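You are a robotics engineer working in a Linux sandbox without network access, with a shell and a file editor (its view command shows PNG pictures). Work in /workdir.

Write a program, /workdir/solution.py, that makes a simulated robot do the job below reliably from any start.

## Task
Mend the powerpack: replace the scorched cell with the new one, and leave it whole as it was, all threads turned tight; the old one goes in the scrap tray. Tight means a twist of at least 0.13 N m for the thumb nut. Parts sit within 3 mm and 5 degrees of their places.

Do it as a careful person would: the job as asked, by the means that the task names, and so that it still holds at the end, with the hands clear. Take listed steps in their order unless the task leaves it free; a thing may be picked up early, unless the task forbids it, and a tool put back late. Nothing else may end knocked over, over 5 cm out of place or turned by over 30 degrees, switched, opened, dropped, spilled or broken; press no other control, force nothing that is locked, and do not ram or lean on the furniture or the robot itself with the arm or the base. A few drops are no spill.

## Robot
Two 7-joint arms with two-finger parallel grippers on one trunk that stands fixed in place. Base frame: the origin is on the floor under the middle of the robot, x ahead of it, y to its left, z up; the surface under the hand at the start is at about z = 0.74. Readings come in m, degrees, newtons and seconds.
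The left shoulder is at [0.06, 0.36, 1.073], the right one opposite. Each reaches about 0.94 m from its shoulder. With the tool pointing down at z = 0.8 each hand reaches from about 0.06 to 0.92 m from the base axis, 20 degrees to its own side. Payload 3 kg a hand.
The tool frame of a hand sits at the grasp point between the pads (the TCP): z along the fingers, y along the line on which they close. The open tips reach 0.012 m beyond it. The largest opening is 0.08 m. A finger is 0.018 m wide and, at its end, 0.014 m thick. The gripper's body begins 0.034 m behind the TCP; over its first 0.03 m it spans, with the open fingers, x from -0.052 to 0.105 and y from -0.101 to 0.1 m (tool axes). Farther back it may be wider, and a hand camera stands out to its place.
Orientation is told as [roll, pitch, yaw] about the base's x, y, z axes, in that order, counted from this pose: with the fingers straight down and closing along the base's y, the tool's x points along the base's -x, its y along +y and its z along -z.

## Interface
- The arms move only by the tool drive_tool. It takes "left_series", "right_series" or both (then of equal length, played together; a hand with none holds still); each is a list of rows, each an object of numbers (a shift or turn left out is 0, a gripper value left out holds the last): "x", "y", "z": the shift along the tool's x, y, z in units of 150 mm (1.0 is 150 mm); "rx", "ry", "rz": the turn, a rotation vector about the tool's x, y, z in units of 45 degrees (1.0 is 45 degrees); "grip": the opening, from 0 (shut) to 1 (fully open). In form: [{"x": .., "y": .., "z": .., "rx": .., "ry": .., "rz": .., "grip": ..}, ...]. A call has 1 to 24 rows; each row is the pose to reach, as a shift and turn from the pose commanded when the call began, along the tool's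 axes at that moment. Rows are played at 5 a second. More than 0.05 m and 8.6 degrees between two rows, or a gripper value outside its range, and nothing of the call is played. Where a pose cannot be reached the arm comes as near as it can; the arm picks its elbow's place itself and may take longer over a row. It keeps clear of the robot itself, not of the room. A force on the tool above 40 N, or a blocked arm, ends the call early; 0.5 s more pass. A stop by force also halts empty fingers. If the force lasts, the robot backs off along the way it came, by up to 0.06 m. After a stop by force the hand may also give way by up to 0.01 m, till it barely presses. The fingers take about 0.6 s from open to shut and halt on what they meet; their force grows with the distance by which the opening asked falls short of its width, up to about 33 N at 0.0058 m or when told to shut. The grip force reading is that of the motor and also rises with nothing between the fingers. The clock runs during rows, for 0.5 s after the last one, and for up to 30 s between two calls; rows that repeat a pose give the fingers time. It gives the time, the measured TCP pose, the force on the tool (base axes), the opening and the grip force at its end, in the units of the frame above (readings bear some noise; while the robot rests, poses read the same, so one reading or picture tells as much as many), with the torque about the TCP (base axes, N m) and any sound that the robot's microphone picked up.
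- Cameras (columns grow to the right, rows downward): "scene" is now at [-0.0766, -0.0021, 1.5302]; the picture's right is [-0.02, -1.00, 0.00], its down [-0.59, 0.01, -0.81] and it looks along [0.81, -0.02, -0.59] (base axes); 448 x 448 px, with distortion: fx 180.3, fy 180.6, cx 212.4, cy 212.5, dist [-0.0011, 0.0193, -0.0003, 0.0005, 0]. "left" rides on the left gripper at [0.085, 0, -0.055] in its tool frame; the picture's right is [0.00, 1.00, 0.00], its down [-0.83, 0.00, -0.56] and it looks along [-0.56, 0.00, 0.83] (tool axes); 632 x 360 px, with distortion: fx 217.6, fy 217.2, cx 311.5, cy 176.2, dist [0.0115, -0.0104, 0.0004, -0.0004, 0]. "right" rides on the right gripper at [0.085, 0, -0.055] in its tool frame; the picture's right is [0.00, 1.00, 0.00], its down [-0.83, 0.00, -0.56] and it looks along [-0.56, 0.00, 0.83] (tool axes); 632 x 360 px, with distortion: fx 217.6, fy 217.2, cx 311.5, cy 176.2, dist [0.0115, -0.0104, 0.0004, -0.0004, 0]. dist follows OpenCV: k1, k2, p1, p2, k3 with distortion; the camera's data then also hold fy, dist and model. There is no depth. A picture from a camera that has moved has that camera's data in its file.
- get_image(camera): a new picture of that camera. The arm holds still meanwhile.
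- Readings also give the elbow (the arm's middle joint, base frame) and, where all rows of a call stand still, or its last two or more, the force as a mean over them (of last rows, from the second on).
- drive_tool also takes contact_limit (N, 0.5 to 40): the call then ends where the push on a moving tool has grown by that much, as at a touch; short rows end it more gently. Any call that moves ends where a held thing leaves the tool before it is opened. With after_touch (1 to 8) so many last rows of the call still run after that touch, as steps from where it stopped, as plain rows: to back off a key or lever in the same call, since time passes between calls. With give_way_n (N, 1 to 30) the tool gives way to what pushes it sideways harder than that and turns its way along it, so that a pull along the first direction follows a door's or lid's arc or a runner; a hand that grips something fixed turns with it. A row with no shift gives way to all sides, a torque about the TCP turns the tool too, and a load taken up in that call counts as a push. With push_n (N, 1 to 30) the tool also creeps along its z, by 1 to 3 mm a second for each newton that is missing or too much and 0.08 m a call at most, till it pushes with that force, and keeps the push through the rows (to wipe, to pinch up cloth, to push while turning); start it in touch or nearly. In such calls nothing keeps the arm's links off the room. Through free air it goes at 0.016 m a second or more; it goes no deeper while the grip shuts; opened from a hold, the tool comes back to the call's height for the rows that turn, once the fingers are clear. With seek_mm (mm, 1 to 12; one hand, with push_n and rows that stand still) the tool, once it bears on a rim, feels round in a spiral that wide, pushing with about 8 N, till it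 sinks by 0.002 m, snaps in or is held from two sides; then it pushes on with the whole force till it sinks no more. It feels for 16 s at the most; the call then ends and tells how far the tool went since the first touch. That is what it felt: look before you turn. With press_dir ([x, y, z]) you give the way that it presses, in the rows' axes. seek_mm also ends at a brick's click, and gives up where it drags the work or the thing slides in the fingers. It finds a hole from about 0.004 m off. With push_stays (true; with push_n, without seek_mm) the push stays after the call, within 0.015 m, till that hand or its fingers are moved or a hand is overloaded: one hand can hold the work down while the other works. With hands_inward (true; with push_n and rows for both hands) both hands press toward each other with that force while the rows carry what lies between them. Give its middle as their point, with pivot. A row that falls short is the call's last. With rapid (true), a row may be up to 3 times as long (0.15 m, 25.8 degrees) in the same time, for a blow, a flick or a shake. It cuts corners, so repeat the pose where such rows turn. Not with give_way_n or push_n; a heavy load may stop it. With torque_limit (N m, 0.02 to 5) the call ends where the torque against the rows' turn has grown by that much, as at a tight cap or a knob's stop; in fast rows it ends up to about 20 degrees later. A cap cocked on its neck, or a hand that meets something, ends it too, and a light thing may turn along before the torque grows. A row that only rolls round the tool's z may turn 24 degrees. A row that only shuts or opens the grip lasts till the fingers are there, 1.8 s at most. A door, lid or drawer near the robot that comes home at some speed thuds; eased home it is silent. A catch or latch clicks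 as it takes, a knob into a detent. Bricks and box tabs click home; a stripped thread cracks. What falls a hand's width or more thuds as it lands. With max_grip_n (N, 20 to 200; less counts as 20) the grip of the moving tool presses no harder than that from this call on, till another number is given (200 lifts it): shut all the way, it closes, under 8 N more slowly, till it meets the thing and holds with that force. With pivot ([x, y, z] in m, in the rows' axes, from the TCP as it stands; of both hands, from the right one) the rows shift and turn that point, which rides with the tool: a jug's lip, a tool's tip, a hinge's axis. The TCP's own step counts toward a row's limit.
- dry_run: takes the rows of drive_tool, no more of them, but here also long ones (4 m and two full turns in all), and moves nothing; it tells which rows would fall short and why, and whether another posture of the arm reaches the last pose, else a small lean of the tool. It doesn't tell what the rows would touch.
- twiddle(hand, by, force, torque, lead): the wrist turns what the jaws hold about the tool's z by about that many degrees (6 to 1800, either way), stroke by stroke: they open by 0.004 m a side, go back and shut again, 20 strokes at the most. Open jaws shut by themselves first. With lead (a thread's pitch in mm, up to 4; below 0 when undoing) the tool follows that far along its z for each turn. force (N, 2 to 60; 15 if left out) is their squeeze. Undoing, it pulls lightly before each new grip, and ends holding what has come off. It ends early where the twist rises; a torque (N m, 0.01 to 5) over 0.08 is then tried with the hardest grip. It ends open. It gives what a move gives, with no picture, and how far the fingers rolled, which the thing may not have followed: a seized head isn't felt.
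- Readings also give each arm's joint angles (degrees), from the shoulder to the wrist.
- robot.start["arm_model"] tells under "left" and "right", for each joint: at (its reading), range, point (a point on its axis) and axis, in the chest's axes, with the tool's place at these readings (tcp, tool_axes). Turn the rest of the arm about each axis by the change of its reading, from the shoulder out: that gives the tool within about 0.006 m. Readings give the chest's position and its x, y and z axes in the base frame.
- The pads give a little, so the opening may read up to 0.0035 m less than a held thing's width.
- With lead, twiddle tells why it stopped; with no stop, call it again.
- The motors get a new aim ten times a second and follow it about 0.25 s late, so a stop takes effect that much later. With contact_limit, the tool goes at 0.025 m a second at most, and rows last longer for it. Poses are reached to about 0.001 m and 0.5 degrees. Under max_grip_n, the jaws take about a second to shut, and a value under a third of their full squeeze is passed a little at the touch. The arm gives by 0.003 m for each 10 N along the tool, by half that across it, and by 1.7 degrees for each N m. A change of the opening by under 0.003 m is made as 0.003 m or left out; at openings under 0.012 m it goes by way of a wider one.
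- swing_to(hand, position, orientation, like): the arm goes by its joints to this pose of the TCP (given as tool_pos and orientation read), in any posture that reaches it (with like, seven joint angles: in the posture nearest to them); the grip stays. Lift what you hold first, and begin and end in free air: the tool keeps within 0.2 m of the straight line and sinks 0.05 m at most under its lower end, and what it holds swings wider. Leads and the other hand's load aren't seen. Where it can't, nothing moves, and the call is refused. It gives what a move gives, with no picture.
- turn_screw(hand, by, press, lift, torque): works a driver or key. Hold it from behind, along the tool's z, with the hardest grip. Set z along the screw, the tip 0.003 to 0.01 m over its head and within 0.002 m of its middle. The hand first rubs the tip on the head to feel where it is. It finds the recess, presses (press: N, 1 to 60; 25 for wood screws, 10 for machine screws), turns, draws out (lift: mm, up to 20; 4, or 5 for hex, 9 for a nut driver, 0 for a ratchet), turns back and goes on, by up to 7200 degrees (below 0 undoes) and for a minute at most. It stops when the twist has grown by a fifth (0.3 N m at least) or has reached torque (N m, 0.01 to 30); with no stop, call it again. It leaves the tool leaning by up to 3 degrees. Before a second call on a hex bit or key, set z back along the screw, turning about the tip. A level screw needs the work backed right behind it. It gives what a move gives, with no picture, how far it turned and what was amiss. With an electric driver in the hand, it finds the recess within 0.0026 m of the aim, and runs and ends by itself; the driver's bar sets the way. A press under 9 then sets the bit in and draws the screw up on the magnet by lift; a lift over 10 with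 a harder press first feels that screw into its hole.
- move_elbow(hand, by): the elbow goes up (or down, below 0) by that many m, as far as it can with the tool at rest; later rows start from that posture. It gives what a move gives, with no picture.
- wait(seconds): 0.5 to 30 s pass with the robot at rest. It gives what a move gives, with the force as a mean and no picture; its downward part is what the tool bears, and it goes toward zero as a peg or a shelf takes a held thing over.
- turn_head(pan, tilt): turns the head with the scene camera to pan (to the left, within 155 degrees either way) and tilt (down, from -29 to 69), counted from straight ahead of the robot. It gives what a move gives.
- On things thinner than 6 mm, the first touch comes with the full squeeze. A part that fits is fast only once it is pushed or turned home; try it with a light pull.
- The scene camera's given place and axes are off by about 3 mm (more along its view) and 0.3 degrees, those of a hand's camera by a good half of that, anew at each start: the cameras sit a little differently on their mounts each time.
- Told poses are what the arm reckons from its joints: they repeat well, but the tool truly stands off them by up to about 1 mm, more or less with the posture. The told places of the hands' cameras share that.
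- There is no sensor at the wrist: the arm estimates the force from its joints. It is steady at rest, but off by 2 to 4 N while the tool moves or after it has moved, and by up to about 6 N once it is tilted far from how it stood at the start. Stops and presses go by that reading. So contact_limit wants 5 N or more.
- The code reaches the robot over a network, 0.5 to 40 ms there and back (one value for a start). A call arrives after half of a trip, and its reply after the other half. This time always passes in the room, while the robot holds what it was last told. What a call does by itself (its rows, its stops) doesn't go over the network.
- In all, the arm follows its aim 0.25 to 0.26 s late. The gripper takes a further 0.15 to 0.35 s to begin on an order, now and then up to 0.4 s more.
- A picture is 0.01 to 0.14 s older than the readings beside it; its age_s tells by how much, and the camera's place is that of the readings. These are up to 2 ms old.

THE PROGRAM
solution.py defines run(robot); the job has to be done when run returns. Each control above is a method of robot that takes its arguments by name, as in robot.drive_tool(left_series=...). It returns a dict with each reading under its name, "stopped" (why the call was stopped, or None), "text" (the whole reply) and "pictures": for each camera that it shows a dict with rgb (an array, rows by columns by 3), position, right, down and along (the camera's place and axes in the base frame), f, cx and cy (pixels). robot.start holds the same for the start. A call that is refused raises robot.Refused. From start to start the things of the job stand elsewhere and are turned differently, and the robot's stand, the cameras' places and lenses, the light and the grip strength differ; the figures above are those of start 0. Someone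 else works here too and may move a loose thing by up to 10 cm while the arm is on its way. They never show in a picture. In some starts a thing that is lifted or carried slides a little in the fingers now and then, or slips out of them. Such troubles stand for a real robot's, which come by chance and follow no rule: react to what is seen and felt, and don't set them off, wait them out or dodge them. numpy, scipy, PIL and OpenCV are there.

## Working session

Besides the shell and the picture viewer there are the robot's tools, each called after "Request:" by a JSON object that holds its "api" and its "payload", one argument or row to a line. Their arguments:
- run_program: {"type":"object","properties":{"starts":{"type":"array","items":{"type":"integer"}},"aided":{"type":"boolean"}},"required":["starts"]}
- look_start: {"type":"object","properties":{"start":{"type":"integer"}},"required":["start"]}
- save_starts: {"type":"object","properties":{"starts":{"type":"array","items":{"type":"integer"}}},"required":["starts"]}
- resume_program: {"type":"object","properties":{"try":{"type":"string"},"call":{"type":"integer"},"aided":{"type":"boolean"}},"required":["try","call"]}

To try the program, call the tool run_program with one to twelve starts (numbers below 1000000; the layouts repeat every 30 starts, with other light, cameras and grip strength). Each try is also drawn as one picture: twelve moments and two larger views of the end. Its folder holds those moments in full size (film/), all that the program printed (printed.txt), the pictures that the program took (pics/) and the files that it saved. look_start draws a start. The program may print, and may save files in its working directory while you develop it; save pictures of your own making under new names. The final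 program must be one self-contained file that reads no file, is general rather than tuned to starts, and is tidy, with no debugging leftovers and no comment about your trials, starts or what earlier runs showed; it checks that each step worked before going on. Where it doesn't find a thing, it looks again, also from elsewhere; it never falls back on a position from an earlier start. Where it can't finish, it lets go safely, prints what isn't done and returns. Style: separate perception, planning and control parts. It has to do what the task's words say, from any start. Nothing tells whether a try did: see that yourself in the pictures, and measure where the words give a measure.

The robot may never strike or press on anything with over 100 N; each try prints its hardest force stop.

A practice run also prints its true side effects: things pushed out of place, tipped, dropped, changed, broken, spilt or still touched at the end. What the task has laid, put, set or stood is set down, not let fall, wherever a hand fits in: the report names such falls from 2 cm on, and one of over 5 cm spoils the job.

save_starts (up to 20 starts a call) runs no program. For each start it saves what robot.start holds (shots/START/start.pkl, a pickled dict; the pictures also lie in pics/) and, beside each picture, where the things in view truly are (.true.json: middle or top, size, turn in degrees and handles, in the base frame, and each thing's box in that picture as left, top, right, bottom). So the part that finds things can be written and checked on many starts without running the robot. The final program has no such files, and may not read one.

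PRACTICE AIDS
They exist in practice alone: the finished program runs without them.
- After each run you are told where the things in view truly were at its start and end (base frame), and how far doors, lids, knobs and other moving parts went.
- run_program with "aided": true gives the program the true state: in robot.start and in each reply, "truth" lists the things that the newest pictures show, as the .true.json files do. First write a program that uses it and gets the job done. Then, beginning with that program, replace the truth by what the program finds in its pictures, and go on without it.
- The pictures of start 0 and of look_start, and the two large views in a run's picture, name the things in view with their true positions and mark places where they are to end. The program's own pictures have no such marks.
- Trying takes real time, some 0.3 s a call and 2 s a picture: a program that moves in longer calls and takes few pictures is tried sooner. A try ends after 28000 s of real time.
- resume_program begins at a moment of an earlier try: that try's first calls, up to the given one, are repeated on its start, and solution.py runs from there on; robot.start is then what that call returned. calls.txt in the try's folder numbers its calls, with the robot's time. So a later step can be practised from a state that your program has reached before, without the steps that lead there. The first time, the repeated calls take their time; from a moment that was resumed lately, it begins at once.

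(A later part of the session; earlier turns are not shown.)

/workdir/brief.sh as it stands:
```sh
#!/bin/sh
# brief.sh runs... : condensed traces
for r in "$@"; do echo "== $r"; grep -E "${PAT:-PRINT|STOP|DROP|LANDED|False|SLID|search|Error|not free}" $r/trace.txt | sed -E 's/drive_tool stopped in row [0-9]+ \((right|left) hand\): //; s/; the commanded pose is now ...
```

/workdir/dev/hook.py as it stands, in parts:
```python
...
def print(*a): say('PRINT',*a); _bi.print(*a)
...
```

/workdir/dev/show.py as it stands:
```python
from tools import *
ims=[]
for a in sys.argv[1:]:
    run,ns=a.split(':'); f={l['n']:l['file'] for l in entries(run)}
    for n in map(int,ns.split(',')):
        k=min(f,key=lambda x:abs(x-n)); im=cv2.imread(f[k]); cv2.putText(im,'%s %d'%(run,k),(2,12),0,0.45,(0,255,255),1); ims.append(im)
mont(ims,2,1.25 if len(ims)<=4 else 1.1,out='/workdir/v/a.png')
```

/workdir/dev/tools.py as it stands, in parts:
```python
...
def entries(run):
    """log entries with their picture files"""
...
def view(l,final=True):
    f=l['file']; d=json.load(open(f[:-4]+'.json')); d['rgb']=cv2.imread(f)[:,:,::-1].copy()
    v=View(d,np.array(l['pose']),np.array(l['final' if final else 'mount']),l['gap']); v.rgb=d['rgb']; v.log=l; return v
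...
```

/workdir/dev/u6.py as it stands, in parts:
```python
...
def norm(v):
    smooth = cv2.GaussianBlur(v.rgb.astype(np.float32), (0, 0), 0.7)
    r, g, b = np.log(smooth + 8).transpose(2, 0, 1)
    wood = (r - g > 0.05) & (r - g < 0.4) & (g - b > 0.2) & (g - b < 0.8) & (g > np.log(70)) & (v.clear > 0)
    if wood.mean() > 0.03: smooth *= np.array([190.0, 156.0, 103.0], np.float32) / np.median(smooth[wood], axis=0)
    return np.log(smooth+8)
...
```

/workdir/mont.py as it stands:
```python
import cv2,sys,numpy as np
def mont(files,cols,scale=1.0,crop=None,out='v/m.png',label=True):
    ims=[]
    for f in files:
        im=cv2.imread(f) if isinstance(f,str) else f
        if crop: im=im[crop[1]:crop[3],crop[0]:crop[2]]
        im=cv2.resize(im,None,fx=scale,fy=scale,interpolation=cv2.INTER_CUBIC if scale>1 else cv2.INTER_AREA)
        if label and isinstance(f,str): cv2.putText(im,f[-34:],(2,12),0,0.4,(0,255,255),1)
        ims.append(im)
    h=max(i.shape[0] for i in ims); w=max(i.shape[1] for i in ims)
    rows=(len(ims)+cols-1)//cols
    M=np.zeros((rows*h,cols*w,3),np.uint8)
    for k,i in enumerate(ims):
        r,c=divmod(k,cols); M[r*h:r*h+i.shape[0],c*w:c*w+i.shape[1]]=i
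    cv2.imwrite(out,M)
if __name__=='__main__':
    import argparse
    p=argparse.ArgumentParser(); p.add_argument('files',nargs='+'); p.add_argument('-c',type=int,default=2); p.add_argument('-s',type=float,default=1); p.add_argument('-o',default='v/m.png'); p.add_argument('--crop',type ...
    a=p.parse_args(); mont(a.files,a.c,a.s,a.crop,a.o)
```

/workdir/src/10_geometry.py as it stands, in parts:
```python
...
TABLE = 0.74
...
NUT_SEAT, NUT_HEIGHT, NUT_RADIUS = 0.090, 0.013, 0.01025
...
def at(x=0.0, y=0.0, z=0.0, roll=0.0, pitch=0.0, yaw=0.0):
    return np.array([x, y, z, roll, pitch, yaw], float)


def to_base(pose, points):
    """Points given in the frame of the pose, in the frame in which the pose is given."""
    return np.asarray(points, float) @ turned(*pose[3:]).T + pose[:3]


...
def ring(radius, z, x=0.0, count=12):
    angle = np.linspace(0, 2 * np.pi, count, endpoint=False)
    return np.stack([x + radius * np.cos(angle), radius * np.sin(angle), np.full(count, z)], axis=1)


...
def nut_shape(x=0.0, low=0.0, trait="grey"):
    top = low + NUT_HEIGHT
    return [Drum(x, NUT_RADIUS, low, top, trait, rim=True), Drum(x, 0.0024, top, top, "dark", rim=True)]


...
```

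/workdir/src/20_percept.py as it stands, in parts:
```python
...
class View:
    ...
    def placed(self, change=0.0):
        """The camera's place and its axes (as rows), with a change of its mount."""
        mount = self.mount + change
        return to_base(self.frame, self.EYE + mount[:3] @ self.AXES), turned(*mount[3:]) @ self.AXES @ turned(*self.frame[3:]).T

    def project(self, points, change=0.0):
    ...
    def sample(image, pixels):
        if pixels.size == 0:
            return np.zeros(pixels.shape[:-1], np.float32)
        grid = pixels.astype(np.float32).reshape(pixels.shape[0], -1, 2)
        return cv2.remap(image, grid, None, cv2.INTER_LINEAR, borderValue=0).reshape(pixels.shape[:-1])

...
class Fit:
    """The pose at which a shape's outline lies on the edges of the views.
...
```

View /workdir/runs/029_start7/film.png

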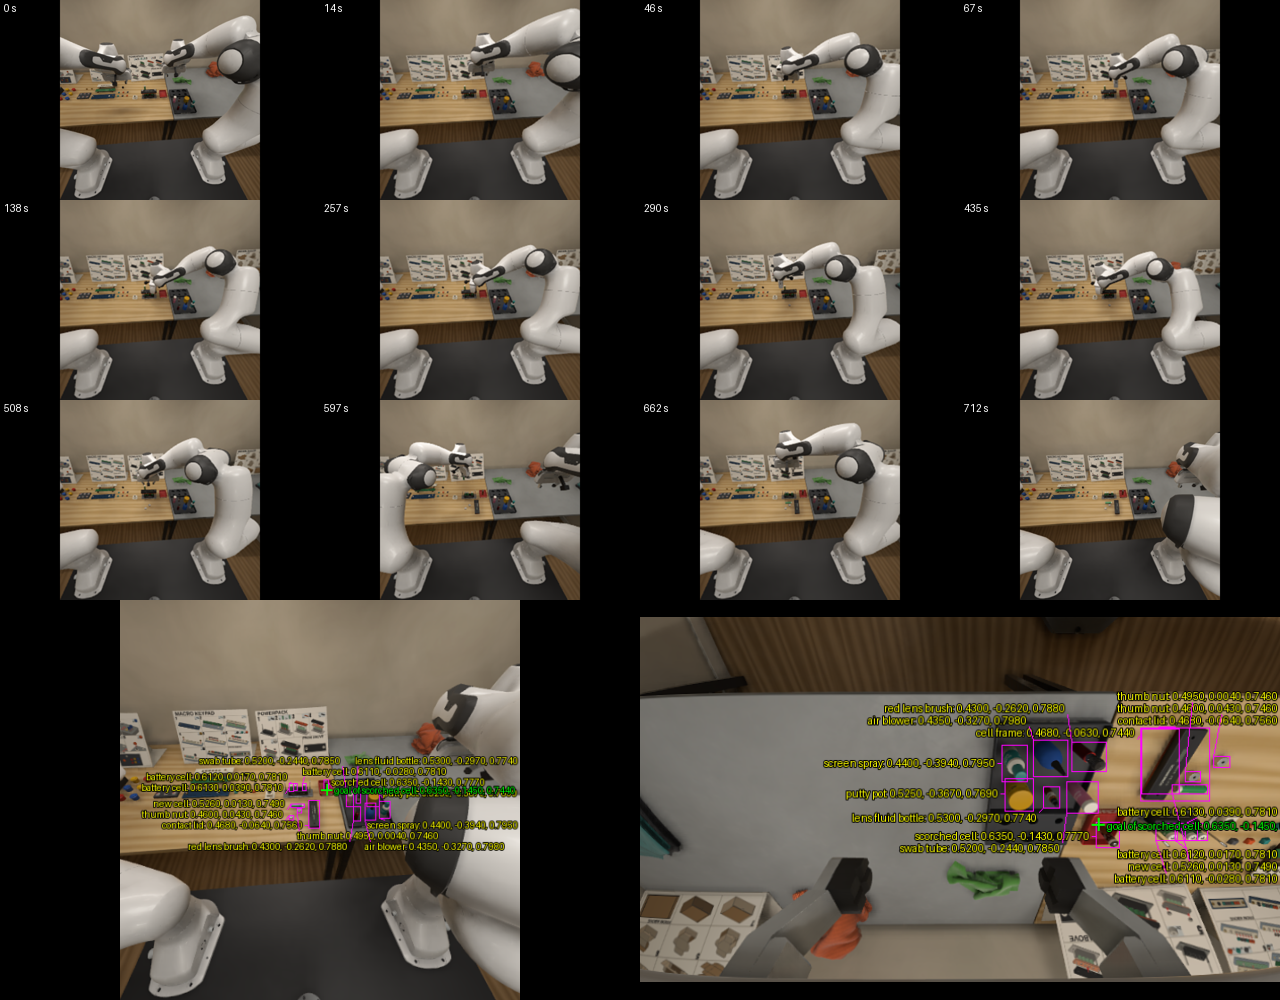

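```bash
cd /workdir && cp -r src old/src5 && N=40 ./brief.sh runs/029_start{2,4,7,9,13}
```

```text
== runs/029_start2
 687.1 #228 STOP the held thing left the tool[0.4645, 0.0194, 0.842] [-1.1, 0.7, 1.6] 0
 688.4 PRINT put the lid back: the lid has left the fingers.
 692.1 #233 search lid
 727.3 #259 hold SLID [0 0.4 -13.1 | 0 0 7.4] centre [609.7 -44.4 849.7] true [0.61, -0.045, 0.85] yaw -83 tilt 0
 733.4 PRINT put the lid back: the lid has left the fingers.
 754.8 #278 STOP the held thing left the tool[0.51, -0.0459, 0.903] [-1.1, -0.1, 0.9] 0
 755.9 PRINT screw the first nut on: the thumb nut has left the fingers.
 759.5 #282 search nut
1226.3 PRINT The powerpack is mended.
== runs/029_start4
 628.9 #181 STOP the held thing left the tool[0.4597, -0.0631, 0.8633] [3.2, -0.3, 0.1] 0.0074
 630.2 PRINT put the frame back: the lid has left the fingers.
 634 #186 search lid
 638.1 #189 search frame
 642.4 #191 sight frame False None 
 645.9 #193 sight frame False None 
 652.1 #196 sight frame False None 
 654.4 #198 sight frame False None 
 660.5 #201 sight frame False None 
 663.3 #203 sight frame False None 
 666.7 #205 sight frame False None 
 670 #207 sight frame False None 
 676.2 #210 sight frame False None 
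 682.4 #213 sight frame False None 
 688.7 #216 sight frame False None 
 688.7 PRINT Stopped: the frame is not to be seen.
 691.9 PRINT Not done: put the frame back; put the lid back; screw the first nut on; screw the second thumb nut on; tighten the first thumb nut; tighten the second thumb 
== runs/029_start7
 601.7 #156 STOP the held thing left the tool[0.3499, -0.4995, 1.1013] [0.5, 0.3, 0.2] 0.0796
 602.8 PRINT put the new cell in: the new cell has left the fingers.
 613.5 #162 search new cell
 621.8 PRINT put the new cell in: the right hand cannot get at the new cell.
 629.9 #170 search new cell
 638.5 PRINT put the new cell in: the right hand cannot get at the new cell.
 646.7 #178 search new cell
 654.8 PRINT put the new cell in: the right hand cannot get at the new cell.
 663.1 #186 search new cell
 671.7 PRINT put the new cell in: the right hand cannot get at the new cell.
 679.7 #194 search new cell
 687.9 PRINT put the new cell in: the right hand cannot get at the new cell.
 696 #202 search new cell
 704.2 PRINT Stopped: too many tries to put the new cell in.
 711.7 PRINT Not done: put the new cell in; put the frame back; put the lid back; screw the first nut on; screw the second thumb nut on; tighten the first thumb nut; tigh
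== runs/029_start9
 500.9 #85 hold SLID [0.1 0.1 -15 | 0.3 -0 0] centre [396. -40.2 784.5] true [0.396, -0.04, 0.784] yaw -137 tilt 0
 638.6 #187 hold SLID [-2.9 -0.3 -14 | 0 0.4 4] centre [ 365.3 -108.2 786.6] true [0.365, -0.109, 0.787] yaw -175 tilt 0
 643.8 PRINT see how the work stands: the lid has left the fingers.
 648.2 #194 search lid
1189 #353 sight powerpack False [513.8 5.5 740 | 0 0 90.5] true [0.512, 0.006, 0.79] yaw -92 tilt 0
1189 #353 search powerpack
1248.7 PRINT The powerpack is mended.
== runs/029_start13
 500.2 #90 sight nut False [424 44 740 | 0 0 0] true [0.424, 0.044, 0.746] yaw 178 tilt 0
 500.2 #90 search nut
 507.5 #96 sight nut False [423 45.3 740 | 0 0 0] true [0.424, 0.044, 0.746] yaw 178 tilt 0
 507.5 #96 search nut
 515 #102 sight nut False [423 45.1 740 | 0 0 0] true [0.424, 0.044, 0.746] yaw 178 tilt 0
 515 #102 search nut
 522.2 #108 sight nut False [422.9 45.2 740 | 0 0 0] true [0.424, 0.044, 0.746] yaw 178 tilt 0
 522.2 #108 search nut
 525.7 PRINT take the second nut off: the thumb nut is not seen in one place.
 528.8 #114 search nut
 610.9 #174 STOP the held thing left the tool[0.5885, 0.1507, 0.9491] [-1.9, -1, -1.9] 0
 612 PRINT put the new cell in: the new cell has left the fingers.
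 616.3 #178 search new cell
 780.6 #306 hold SLID [5.7 0 -13.8 | 0.1 0.3 -0] centre [507.3 13.7 859. ] true [0.507, 0.013, 0.86] yaw -94 tilt 0
 990.6 #385 sight nut False [485.7 160.9 740 | 0 0 0] true [0.424, 0.044, 0.746] yaw 178 tilt 0
 990.6 #385 search nut
 996.9 PRINT screw the second nut on: the thumb nut is not seen in one place.
1004.8 #392 search nut
1017.3 #402 sight nut False [485.5 161.2 740 | 0 0 0] true [0.424, 0.044, 0.746] yaw 178 tilt 0
1017.3 #402 search nut
1036.7 PRINT screw the second nut on: the thumb nut is not seen in one place.
1041 #417 search nut
1053.4 #427 sight nut False [485.5 161.6 740 | 0 0 0] true [0.424, 0.044, 0.746] yaw 178 tilt 0
1053.4 #427 search nut
1073 #438 sight nut False [485.6 161.5 740 | 0 0 0] true [0.424, 0.044, 0.746] yaw 178 tilt 0
1073 #438 search nut
1079.2 PRINT screw the second nut on: the thumb nut is not seen in one place.
1087.2 #445 search nut
1109.2 #463 sight nut False [485.5 161 740 | 0 0 0] true [0.424, 0.044, 0.746] yaw 178 tilt 0
1109.2 #463 search nut
1115.6 PRINT screw the second nut on: the thumb nut is not seen in one place.
1123.5 #470 search nut
1137 #480 sight nut False [485.3 161 740 | 0 0 0] true [0.424, 0.044, 0.746] yaw 178 tilt 0
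1137 #480 search nut
1156.7 #491 sight nut False [486.1 161 740 | 0 0 0] true [0.424, 0.044, 0.746] yaw 178 tilt 0
1156.7 #491 search nut
1163.1 PRINT screw the second nut on: the thumb nut is not seen in one place.
1171.1 #498 search nut
1193.7 #516 sight nut False [485.2 161 740 | 0 0 0] true [0.424, 0.044, 0.746] yaw 178 tilt 0
1193.7 #516 search nut
```

```bash
cd /workdir && for r in runs/01[4-9]* runs/02[0-59]*; do [ -f $r/trace.txt ] && grep -H -A3 -E "left the tool|left the fingers" $r/trace.txt | grep -E "left the|sight" | cut -c6-210 | sed -E 's/drive_tool stopped in row [0-9]+ //; s/; the commanded pose is now[a-z ]*//; s/\/trace.txt//'; done; sed -n '/replace_frame/,/#194/p' runs/029_start9/trace.txt | cut -c1-190 | head -30
```

```text
021_start1: 285.3   #187 STOP (right hand): the held thing left the tool[0.4664, -0.0174, 0.879] [-1.1, -0.2, -0.8]
023_start1:1243.1   #566 STOP (right hand): the held thing left the tool[0.4479, -0.0438, 0.9044] [-1.2, 0.4, -1.3] 0.0
023_start1:1244.2 PRINT While trying to screw the second thumb nut on: the thumb nut has left the fingers.
023_start1-1252.1   #573 sight thumb nut True [446.6 -43.6 740.0 | 0.0 0.0 0.0] true [0.447, -0.044, 0.746] yaw 105.0 tilt 0
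023_start1:1267.3   #583 STOP (right hand): the held thing left the tool[0.4776, -0.0383, 0.9042] [-1.4, -0.4, 0.8] 0.0
023_start1:1268.4 PRINT While trying to screw the second thumb nut on: the thumb nut has left the fingers.
023_start1-1277.4   #590 sight thumb nut True [472.5 -39.8 740.0 | 0.0 0.0 0.0] true [0.472, -0.04, 0.746] yaw 152.0 tilt 0
023_start1:1384.4   #701 STOP (right hand): the held thing left the tool[0.4499, -0.0434, 0.9023] [-2.3, -0.7, -0.4] 0.0
023_start1:1385.6 PRINT While trying to see how the work stands: the thumb nut has left the fingers.
023_start1-1392.8   #708 sight thumb nut True [447.9 -65.7 740.0 | 0.0 0.0 0.0] true [0.448, -0.066, 0.746] yaw 135.0 tilt 0
023_start7: 517.2   #100 STOP (right hand): the held thing left the tool[0.6114, 0.0054, 0.8645] [0.5, 1.3, 0.0] 0.0
023_start7: 518.5 PRINT While trying to take the lid off: the lid has left the fingers.
023_start7: 805.7   #293 STOP (right hand): the held thing left the tool[0.459, 0.0762, 0.9041] [-0.4, 1.5, 0.7] 0.0275
023_start7: 807.2 PRINT While trying to put the lid back: the lid has left the fingers.
023_start7- 818.4   #301 sight lid True [461.7 77.4 740.0 | 0.0 0.0 0.8] true [0.462, 0.077, 0.747] yaw -179.0 tilt 0
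023_start7:1441.4   #732 STOP (right hand): the held thing left the tool[0.4943, 0.0071, 0.9024] [0.2, 0.4, -0.2] 0.0
023_start7:1442.7 PRINT While trying to see how the work stands: the thumb nut has left the fingers.
023_start7-1445.2   #736 sight powerpack False [608.4 5.8 740.0 | 0.0 0.0 86.9] true [0.608, 0.004, 0.79] yaw -91.0 tilt 0
023_start7:1618.5   #890 STOP (right hand): the held thing left the tool[0.5069, 0.0057, 0.9039] [0.2, 0.7, 0.7] 0.0
023_start7:1619.6 PRINT While trying to screw the second thumb nut on: the thumb nut has left the fingers.
023_start7-1631.9   #898 sight thumb nut True [502.1 6.0 740.0 | 0.0 0.0 0.0] true [0.502, 0.006, 0.746] yaw -20.0 tilt 0
025_start6: 114.2   #72 STOP (right hand): the held thing left the tool[0.301, 0.0486, 0.8646] [2.1, 0.5, -1.1] 0.0
025_start6: 115.4 PRINT mishap the new cell has left the fingers
025_start6- 128.0   #81 sight new cell True [323.2 60.3 748.8 | 0.0 -90.0 233.5] true [0.344, 0.086, 0.749] yaw 144.0 tilt 90
029_start1: 490.0   #76 STOP (right hand): the held thing left the tool[0.3598, -0.0671, 0.9034] [-0.3, 0.1, 0.4] 0.0
029_start1: 491.1 PRINT While trying to take the second thumb nut off: the thumb nut has left the fingers.
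029_start1- 505.0   #84 sight thumb nut True [373.3 -61.9 740.0 | 0.0 0.0 0.0] true [0.373, -0.062, 0.746] yaw -109.0 tilt 0
029_start13: 610.9   #174 STOP (right hand): the held thing left the tool[0.5885, 0.1507, 0.9491] [-1.9, -1.0, -1.9] 0.0
029_start13: 612.0 PRINT While trying to put the new cell in: the new cell has left the fingers.
029_start13- 624.4   #182 sight new cell True [595.8 155.6 748.8 | 0.0 -90.0 216.1] true [0.622, 0.176, 0.749] yaw 126.0 tilt 90
029_start2: 687.1   #228 STOP (right hand): the held thing left the tool[0.4645, 0.0194, 0.842] [-1.1, 0.7, 1.6] 0.0
029_start2: 688.4 PRINT While trying to put the lid back: the lid has left the fingers.
029_start2- 696.7   #236 sight lid True [465.3 23.9 740.0 | 0.0 0.0 -10.3] true [0.466, 0.023, 0.747] yaw 169.0 tilt 0
029_start2: 733.4 PRINT While trying to put the lid back: the lid has left the fingers.
029_start2: 754.8   #278 STOP (right hand): the held thing left the tool[0.51, -0.0459, 0.903] [-1.1, -0.1, 0.9] 0.0
029_start2: 755.9 PRINT While trying to screw the first thumb nut on: the thumb nut has left the fingers.
029_start2- 768.6   #286 sight thumb nut True [505.6 -48.7 740.0 | 0.0 0.0 0.0] true [0.506, -0.047, 0.746] yaw -115.0 tilt 0
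029_start4: 628.9   #181 STOP (right hand): the held thing left the tool[0.4597, -0.0631, 0.8633] [3.2, -0.3, 0.1] 0.0074
029_start4: 630.2 PRINT While trying to put the frame back: the lid has left the fingers.
029_start4- 638.1   #189 sight lid True [466.0 -67.5 749.0 | 0.0 0.0 22.0] true [0.466, -0.068, 0.756] yaw -158.0 tilt 0
029_start7: 601.7   #156 STOP (left hand): the held thing left the tool[0.3499, -0.4995, 1.1013] [0.5, 0.3, 0.2] 0.0796
029_start7: 602.8 PRINT While trying to put the new cell in: the new cell has left the fingers.
029_start7- 621.8   #166 sight new cell True [526.1 47.3 748.8 | 0.0 -90.0 88.3] true [0.526, 0.013, 0.749] yaw -2.0 tilt 90
029_start9: 643.8 PRINT While trying to see how the work stands: the lid has left the fingers.
029_start9- 656.1   #198 sight lid True [369.0 -108.7 740.0 | 0.0 0.0 0.5] true [0.368, -0.109, 0.747] yaw -180.0 tilt 0
 616.0 #169 replace_frame
 616.0 #169 pick_up lid [0.0 0.0 75.0 | 0.0 -0.0 0.0]
 619.4   #172 sight lid True [364.4 83.9 749.0 | 0.0 0.0 0.9] true [0.364, 0.083, 0.756] yaw -179.0 tilt 0
 627.4   #178 take r 0.0446 [0.0 -0.0 -13.4 | 0.0 -0.0 0.0] hand 0 -19
 634.9 #184 set_down [368.0 -108.0 740.0 | 0.0 0.0 1.0]
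 638.6   #187 hold SLID [-2.9 -0.3 -14.0 | 0.0 0.4 4.0] centre [ 365.3 -108.2  786.6] true [0.365, -0.109, 0.787] yaw -175.0 tilt 0
 643.8 PRINT While trying to see how the work stands: the lid has left the fingers.
 648.2   #194 pack [511.8 6.6 740.0 | 0.0 0.0 91.2] oooo {} true [0.513, 0.007, 0.79] yaw -89.0 tilt 0
 656.1 #198 replace_frame
 656.1 #198 pick_up frame [0.0 0.0 66.0 | 0.0 0.0 0.0]
 666.0   #202 sight frame True [358.8 84.0 740.0 | 0.0 0.0 -6.7] true [0.359, 0.084, 0.744] yaw 173.0 tilt 0
 673.6   #208 take r 0.0335 [0.2 -0.0 -13.1 | 0.0 0.3 -0.0] hand -0 -7
 674.9 #209 seat [0.0 0.0 66.0 | 0.0 0.0 0.0] 0.099 0.003
 683.5   #215 hold same [0.2 -0.0 -13.1 | 0.0 0.3 -0.0] centre [511.8   7.1 869. ] true [0.512, 0.006, 0.869] yaw -89.0 tilt 0
 690.8   #218 touch 7.2 over 812.1 [512.7 7.3 819.3 | -0.1 -0.4 91.4]
 697.2   #223 pack [512.3 7.3 740.0 | 0.0 0.0 91.0] frame {} true [0.513, 0.007, 0.79] yaw -89.0 tilt 0
 697.2 #223 replace_lid
 697.2 #223 pick_up lid [0.0 0.0 75.0 | 0.0 -0.0 0.0]
 701.0   #226 sight lid True [368.1 -108.0 740.0 | 0.0 0.0 0.6] true [0.368, -0.109, 0.747] yaw -180.0 tilt 0
 707.0   #230 take r 0.0436 [0.4 0.0 -13.2 | 0.0 -0.0 0.0] hand 0 0
 708.3 #231 seat [0.0 0.0 75.0 | 0.0 -0.0 0.0] 0.099 0.003
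 716.9   #237 hold same [0.4 0.0 -13.2 | 0.0 -0.0 0.0] centre [512.1   7.7 872.5] true [0.512, 0.007, 0.872] yaw -89.0 tilt 0
 724.8   #242 touch 6.8 over 821.2 [512.3 6.8 828.0 | 0.2 -0.1 90.9]
 730.2   frame shows True
 732.7   #249 pack [511.3 7.6 740.0 | 0.0 0.0 90.7] lid {} true [0.513, 0.007, 0.79] yaw -89.0 tilt 0
 732.7 #249 replace_nut -1
 732.7 #249 pick_up thumb nut None
 736.8   #252 sight thumb nut True [392.0 12.0 740.0 | 0.0 0.0 0.0] true [0.392, 0.012, 0.746] yaw -180.0 tilt 0
 744.3   #258 take r 0.0202 [-0.3 -0.0 -13.1 | 0.0 -0.0 -0.0] hand 0 -30
 745.6 #259 seat [-63.0 0.0 95.0 | 0.0 0.0 0.0] 0.099 0.002
```

```bash
cd /workdir/dev && python3 show.py 029_start13:90,96,373,385 && cat u5.py u7.py | head -60
```

```text
from tools import *
import time
P=lattice(np.arange(0.16,0.96,0.004),np.arange(-0.6,0.7,0.004),[TABLE])
def places(v,near,r=0.15):
    p=P[apart(P,near)<r]
    return p[~np.isnan(v.share('wood',p[:,None]+(0,0,0.015))),:2]
for run in sys.argv[1:]:
    print('==',run)
    for l in entries(run):
        if l['by'][0]!='look' or l['held']: continue
        v=view(l); out=[]
        for name,th in (('contact lid',Lid('l')),('cell frame',Frame('f')),('thumb nut',Nut('n'))):
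            for t in [x for x in l['truth'] if x['name']==name and x['centre'][2]<0.77]:
                if name=='cell frame' and true(l,'contact lid') and apart(true(l,'contact lid')['centre'],t['centre'])<0.01: continue
                px=v.project(np.array(t['centre']))
                sure,pose=detect(v,th,places(v,t['centre'],0.15 if th.period else 0.025))
                out.append('%s@%d,%d z%.0f t%s %.2f %s'%(name[-5:],*px,t['centre'][2]*1e3,t['tilt'],sure,'' if pose is None else '(%.0f %.0f z%.0f %.0f)'%(*(pose[:2]-t['centre'][:2])*1e3,pose[2]*1e3,nearest_turn(pose[5]-t['yaw'],0,180) if th.period else 0)))
        if out: print(l['n'],l['by'][2][:7],' | '.join(out))
from tools import *
TH={'thumb nut':Nut('n'),'new cell':Cell('c'),'scorched cell':Cell('o',True)}; CZ={'thumb nut':0.0065}
for run in sys.argv[1:]:
    last=-99
    for l in entries(run):
        if l['held'] in TH and l['by'][0]=='check_hold' and abs(l['pose'][4])<1:
            if l['n']-last<12: last=l['n']; continue
            last=l['n']
            th=TH[l['held']]; t=true(l,l['held'],l['pose']); v=view(l,False).in_hand()
            c=to_own(np.array(l['pose']),t['centre'])*1e3; c[2]-=CZ.get(l['held'],0.033)*1e3
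            h=at(z=-th.hold_at)
            a=Fit([v],th.shape,h,(0.0003,0.0005,0.0002,0,0,0),reaches=(3,2))
            b=Fit([v],th.shape,h,(0.0003,0.0005,0.004,0,0,0),reaches=(16,11,7,4,3,2))
            d=Fit([v],th.shape,h,(0.002,0.0005,0.004,0,0,0),reaches=(16,11,7,4,3,2))
            print(run[4:],l['n'],l['held'][:5],'true',c.round(1),t['tilt'],'| stay %.2f'%a.support,(a.pose[:3]*1e3).round(1),'| z %.2f'%b.support,(b.pose[:3]*1e3).round(1),'| xz %.2f'%d.support,(d.pose[:3]*1e3).round(1))
```

View /workdir/v/a.png

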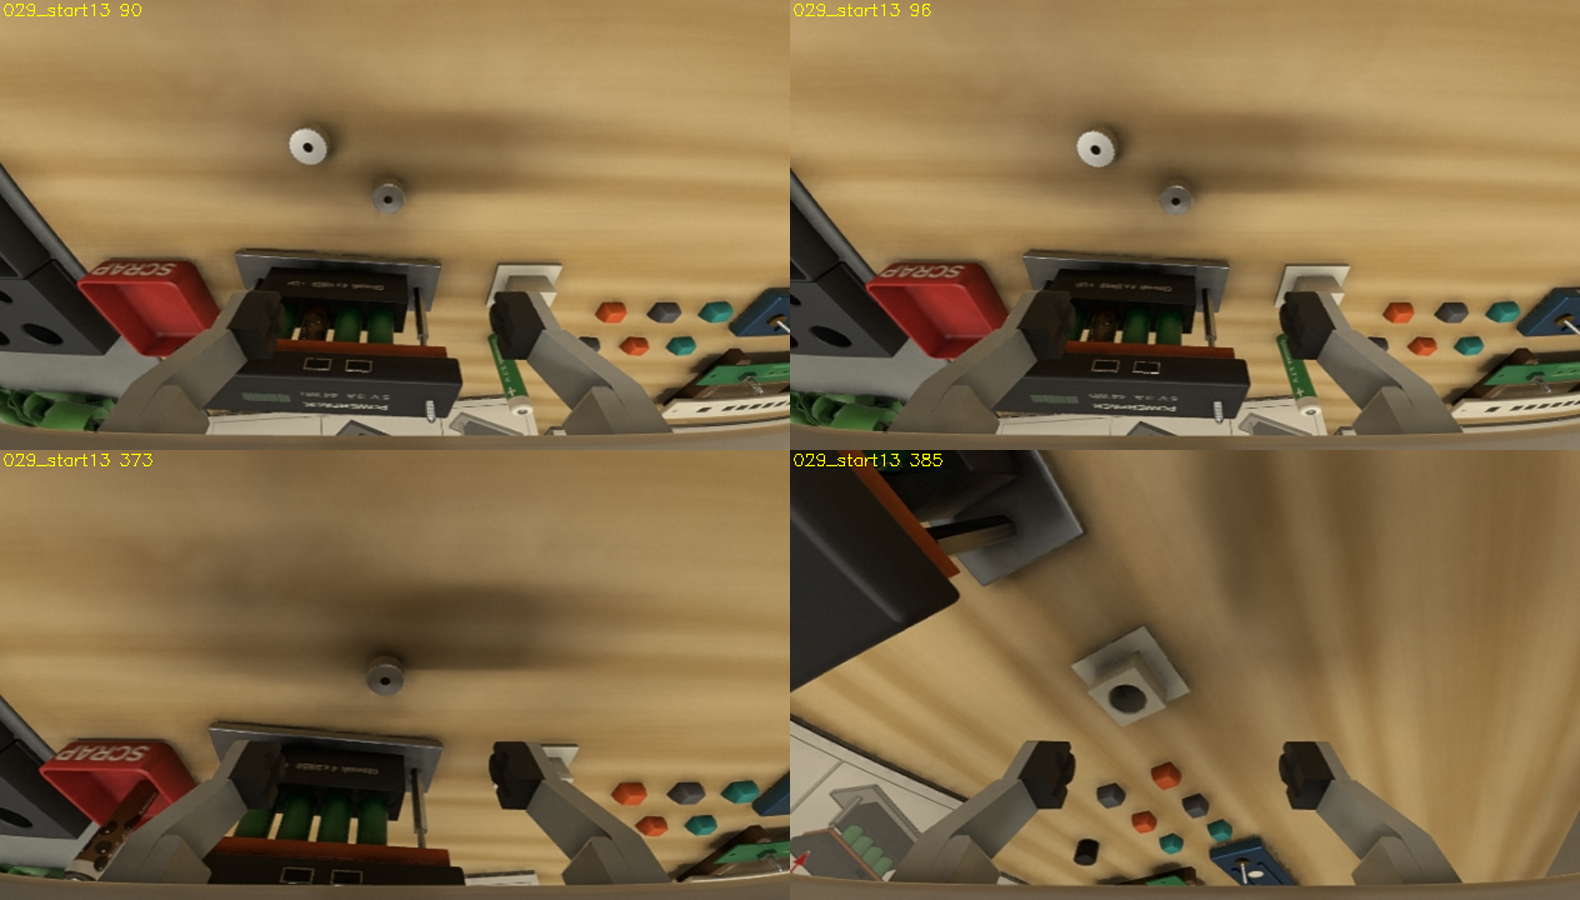

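```bash
cd /workdir/dev && cat > v1.py <<'EOF'
from tools import *
rows=[]
for run in sorted(glob.glob('/workdir/runs/029_*'))+sorted(glob.glob('/workdir/runs/02[34]_*')):
    if not os.path.exists(run+'/log.json'): continue
    for l in entries(run):
        if l['held'] or not l['truth']: continue
        ts=[t for t in l['truth'] if t['name']=='thumb nut']
        if not ts: continue
        v=view(l)
        rgb=cv2.GaussianBlur(v.rgb.astype(np.float32),(0,0),0.7)
        r,g,b=np.log(rgb+8).transpose(2,0,1)
        wood=(r-g>0.05)&(r-g<0.4)&(g-b>0.2)&(g-b<0.8)&(g>np.log(70))&(v.clear>0)
        if wood.mean()>0.03: rgb*=np.array([190,156,103],np.float32)/np.median(rgb[wood],axis=0)
        for t in ts:
            c=np.array(t['centre']); on=c[2]>0.8; pose=at(c[0],c[1],c[2]-0.0065 if on else TABLE)
            px=v.project(to_base(pose,ring(0.0068,NUT_HEIGHT)))
            if (v.sample(v.clear,px)<0.99).any(): continue
            f=Fit([v],nut_shape(trait='pale' if on else 'grey'),pose,Fit.ROUND,reaches=(3,2))
            px=v.project(to_base(f.pose,ring(0.0068,NUT_HEIGHT)))
            col=np.array([np.median(v.sample(rgb[:,:,k].copy(),px)) for k in range(3)])
            hole=v.sample(rgb[:,:,0].copy(),v.project(to_base(f.pose,np.array([[0,0,NUT_HEIGHT]]))))[0]
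            wr=v.project(to_base(f.pose,ring(0.018,0.009))); wc=np.array([np.median(v.sample(rgb[:,:,k].copy(),wr)) for k in range(3)])
            L=np.log(col+8); W=np.log(wc+8)
            rows.append((on,col[2],L[0]-L[1],L[0]-L[2],hole/col[0],np.ptp(px[:,0]),f.support,W[0]-W[2],wc[2],run[-11:],l['n']))
import pickle; pickle.dump(rows,open('/tmp/nutrows.pkl','wb'))
for on in (0,1):
    A=np.array([r[1:9] for r in rows if r[0]==on],float); print('on pack' if on else 'table',len(A))
    for k,n in enumerate(('blue','r-g','r-b','hole','size','support','wood r-b','wood blue')): print('  ',n,np.percentile(A[:,k],[0,1,5,25,50,75,95,99,100]))
for r in sorted([r for r in rows if not r[0]],key=lambda r:-r[3])[:12]: print(np.round(r[1:9],2),r[9:])
EOF
time python3 v1.py
```

```text
table 574
   blue [ 57.38  60.31 105.8  141.96 182.79 215.46 258.73 284.93 303.54]
   r-g [-0.07 -0.03  0.    0.02  0.03  0.05  0.07  0.11  0.13]
   r-b [-0.07 -0.01  0.04  0.08  0.1   0.14  0.2   0.31  0.33]
   hole [0.04 0.08 0.12 0.17 0.27 0.54 0.75 0.87 0.92]
   size [ 6.12  6.53  6.99  8.42 14.82 17.61 20.76 25.27 28.5 ]
   support [0.5  0.75 0.8  0.92 1.   1.   1.   1.   1.  ]
   wood r-b [0.46 0.5  0.52 0.55 0.57 0.59 0.62 0.63 0.65]
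   wood blue [ 57.36  61.98  65.96  81.15  91.29  98.24 106.23 109.76 114.37]
on pack 497
   blue [103.52 108.66 113.74 124.11 145.09 187.94 226.13 285.49 305.56]
   r-g [-0.09 -0.03  0.01  0.03  0.04  0.06  0.07  0.08  0.09]
   r-b [-0.16  0.01  0.05  0.09  0.13  0.17  0.2   0.21  0.22]
   hole [0.1  0.13 0.17 0.24 0.31 0.45 0.72 1.06 1.18]
   size [ 7.53  7.55  8.21 12.08 19.37 19.81 26.26 26.83 27.42]
   support [0.57 0.73 0.87 0.98 1.   1.   1.   1.   1.  ]
   wood r-b [0.04 0.06 0.08 0.17 0.43 0.54 0.84 0.93 0.99]
   wood blue [ 27.48  28.8   32.11  43.62  55.24  69.07  79.51  91.99 109.79]
[57.38  0.13  0.33  0.27 20.5   0.7   0.58 63.86] ('029_start13', 434)
[60.46  0.11  0.32  0.2  20.16  0.85  0.54 79.36] ('029_start13', 373)
[58.56  0.11  0.32  0.21 20.41  0.74  0.56 67.87] ('029_start13', 381)
[60.6   0.11  0.32  0.23 20.13  0.89  0.54 80.57] ('029_start13', 398)
[58.53  0.12  0.32  0.23 20.42  0.73  0.56 74.52] ('029_start13', 459)
[58.69  0.11  0.31  0.23 20.51  0.74  0.57 66.33] ('029_start13', 409)
[59.91  0.12  0.31  0.21 20.17  0.89  0.55 81.65] ('029_start13', 451)
[61.74  0.11  0.3   0.21 20.18  0.77  0.55 77.  ] ('029_start13', 423)
[57.82  0.11  0.3   0.21 20.41  0.67  0.57 69.26] ('029_start13', 487)
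[63.14  0.11  0.29  0.2  20.16  0.85  0.55 82.7 ] ('029_start13', 476)
[64.    0.11  0.28  0.19 20.18  0.86  0.55 82.57] ('029_start13', 504)
[61.67  0.1   0.28  0.23 20.42  0.86  0.57 75.54] ('029_start13', 512)
real	0m40.160s
user	0m39.180s
sys	0m0.661s
```

```bash
cd /workdir/dev && cat > v2.py <<'EOF'
from tools import *
ims=[]; seen=set()
for run in ('029_start1','029_start5','029_start8'):
    for l in entries(run):
        ts=[t for t in l['truth'] or [] if t['name']=='thumb nut']
        if not ts: continue
        if not seen: print(ts[0]); seen.add(1)
        v=view(l); eye=v.placed()[0]
        for t in ts:
            c=np.array(t['centre']); d=c-eye; el=np.degrees(np.arcsin(-d[2]/np.linalg.norm(d))); px=v.project(c)
            if 40<px[0]<590 and 40<px[1]<320 and v.clear[int(px[1]),int(px[0])]>0 and np.linalg.norm(d)<0.18:
                ims.append((el*np.linalg.norm(d),cv2.resize(v.rgb[int(px[1])-35:int(px[1])+35,int(px[0])-35:int(px[0])+35,::-1],None,fx=4,fy=4,interpolation=cv2.INTER_CUBIC)))
ims.sort(key=lambda x:x[0]); mont([i for _,i in ims[:10]],5,1,out='/workdir/v/a.png')
EOF
python3 v2.py
```

```text
{'name': 'thumb nut', 'centre': [0.563, 0.018, 0.836], 'size': [0.021, 0.021, 0.013], 'yaw': -90.0, 'tilt': 0, 'foot_top_z': [0.83, 0.843]}
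```

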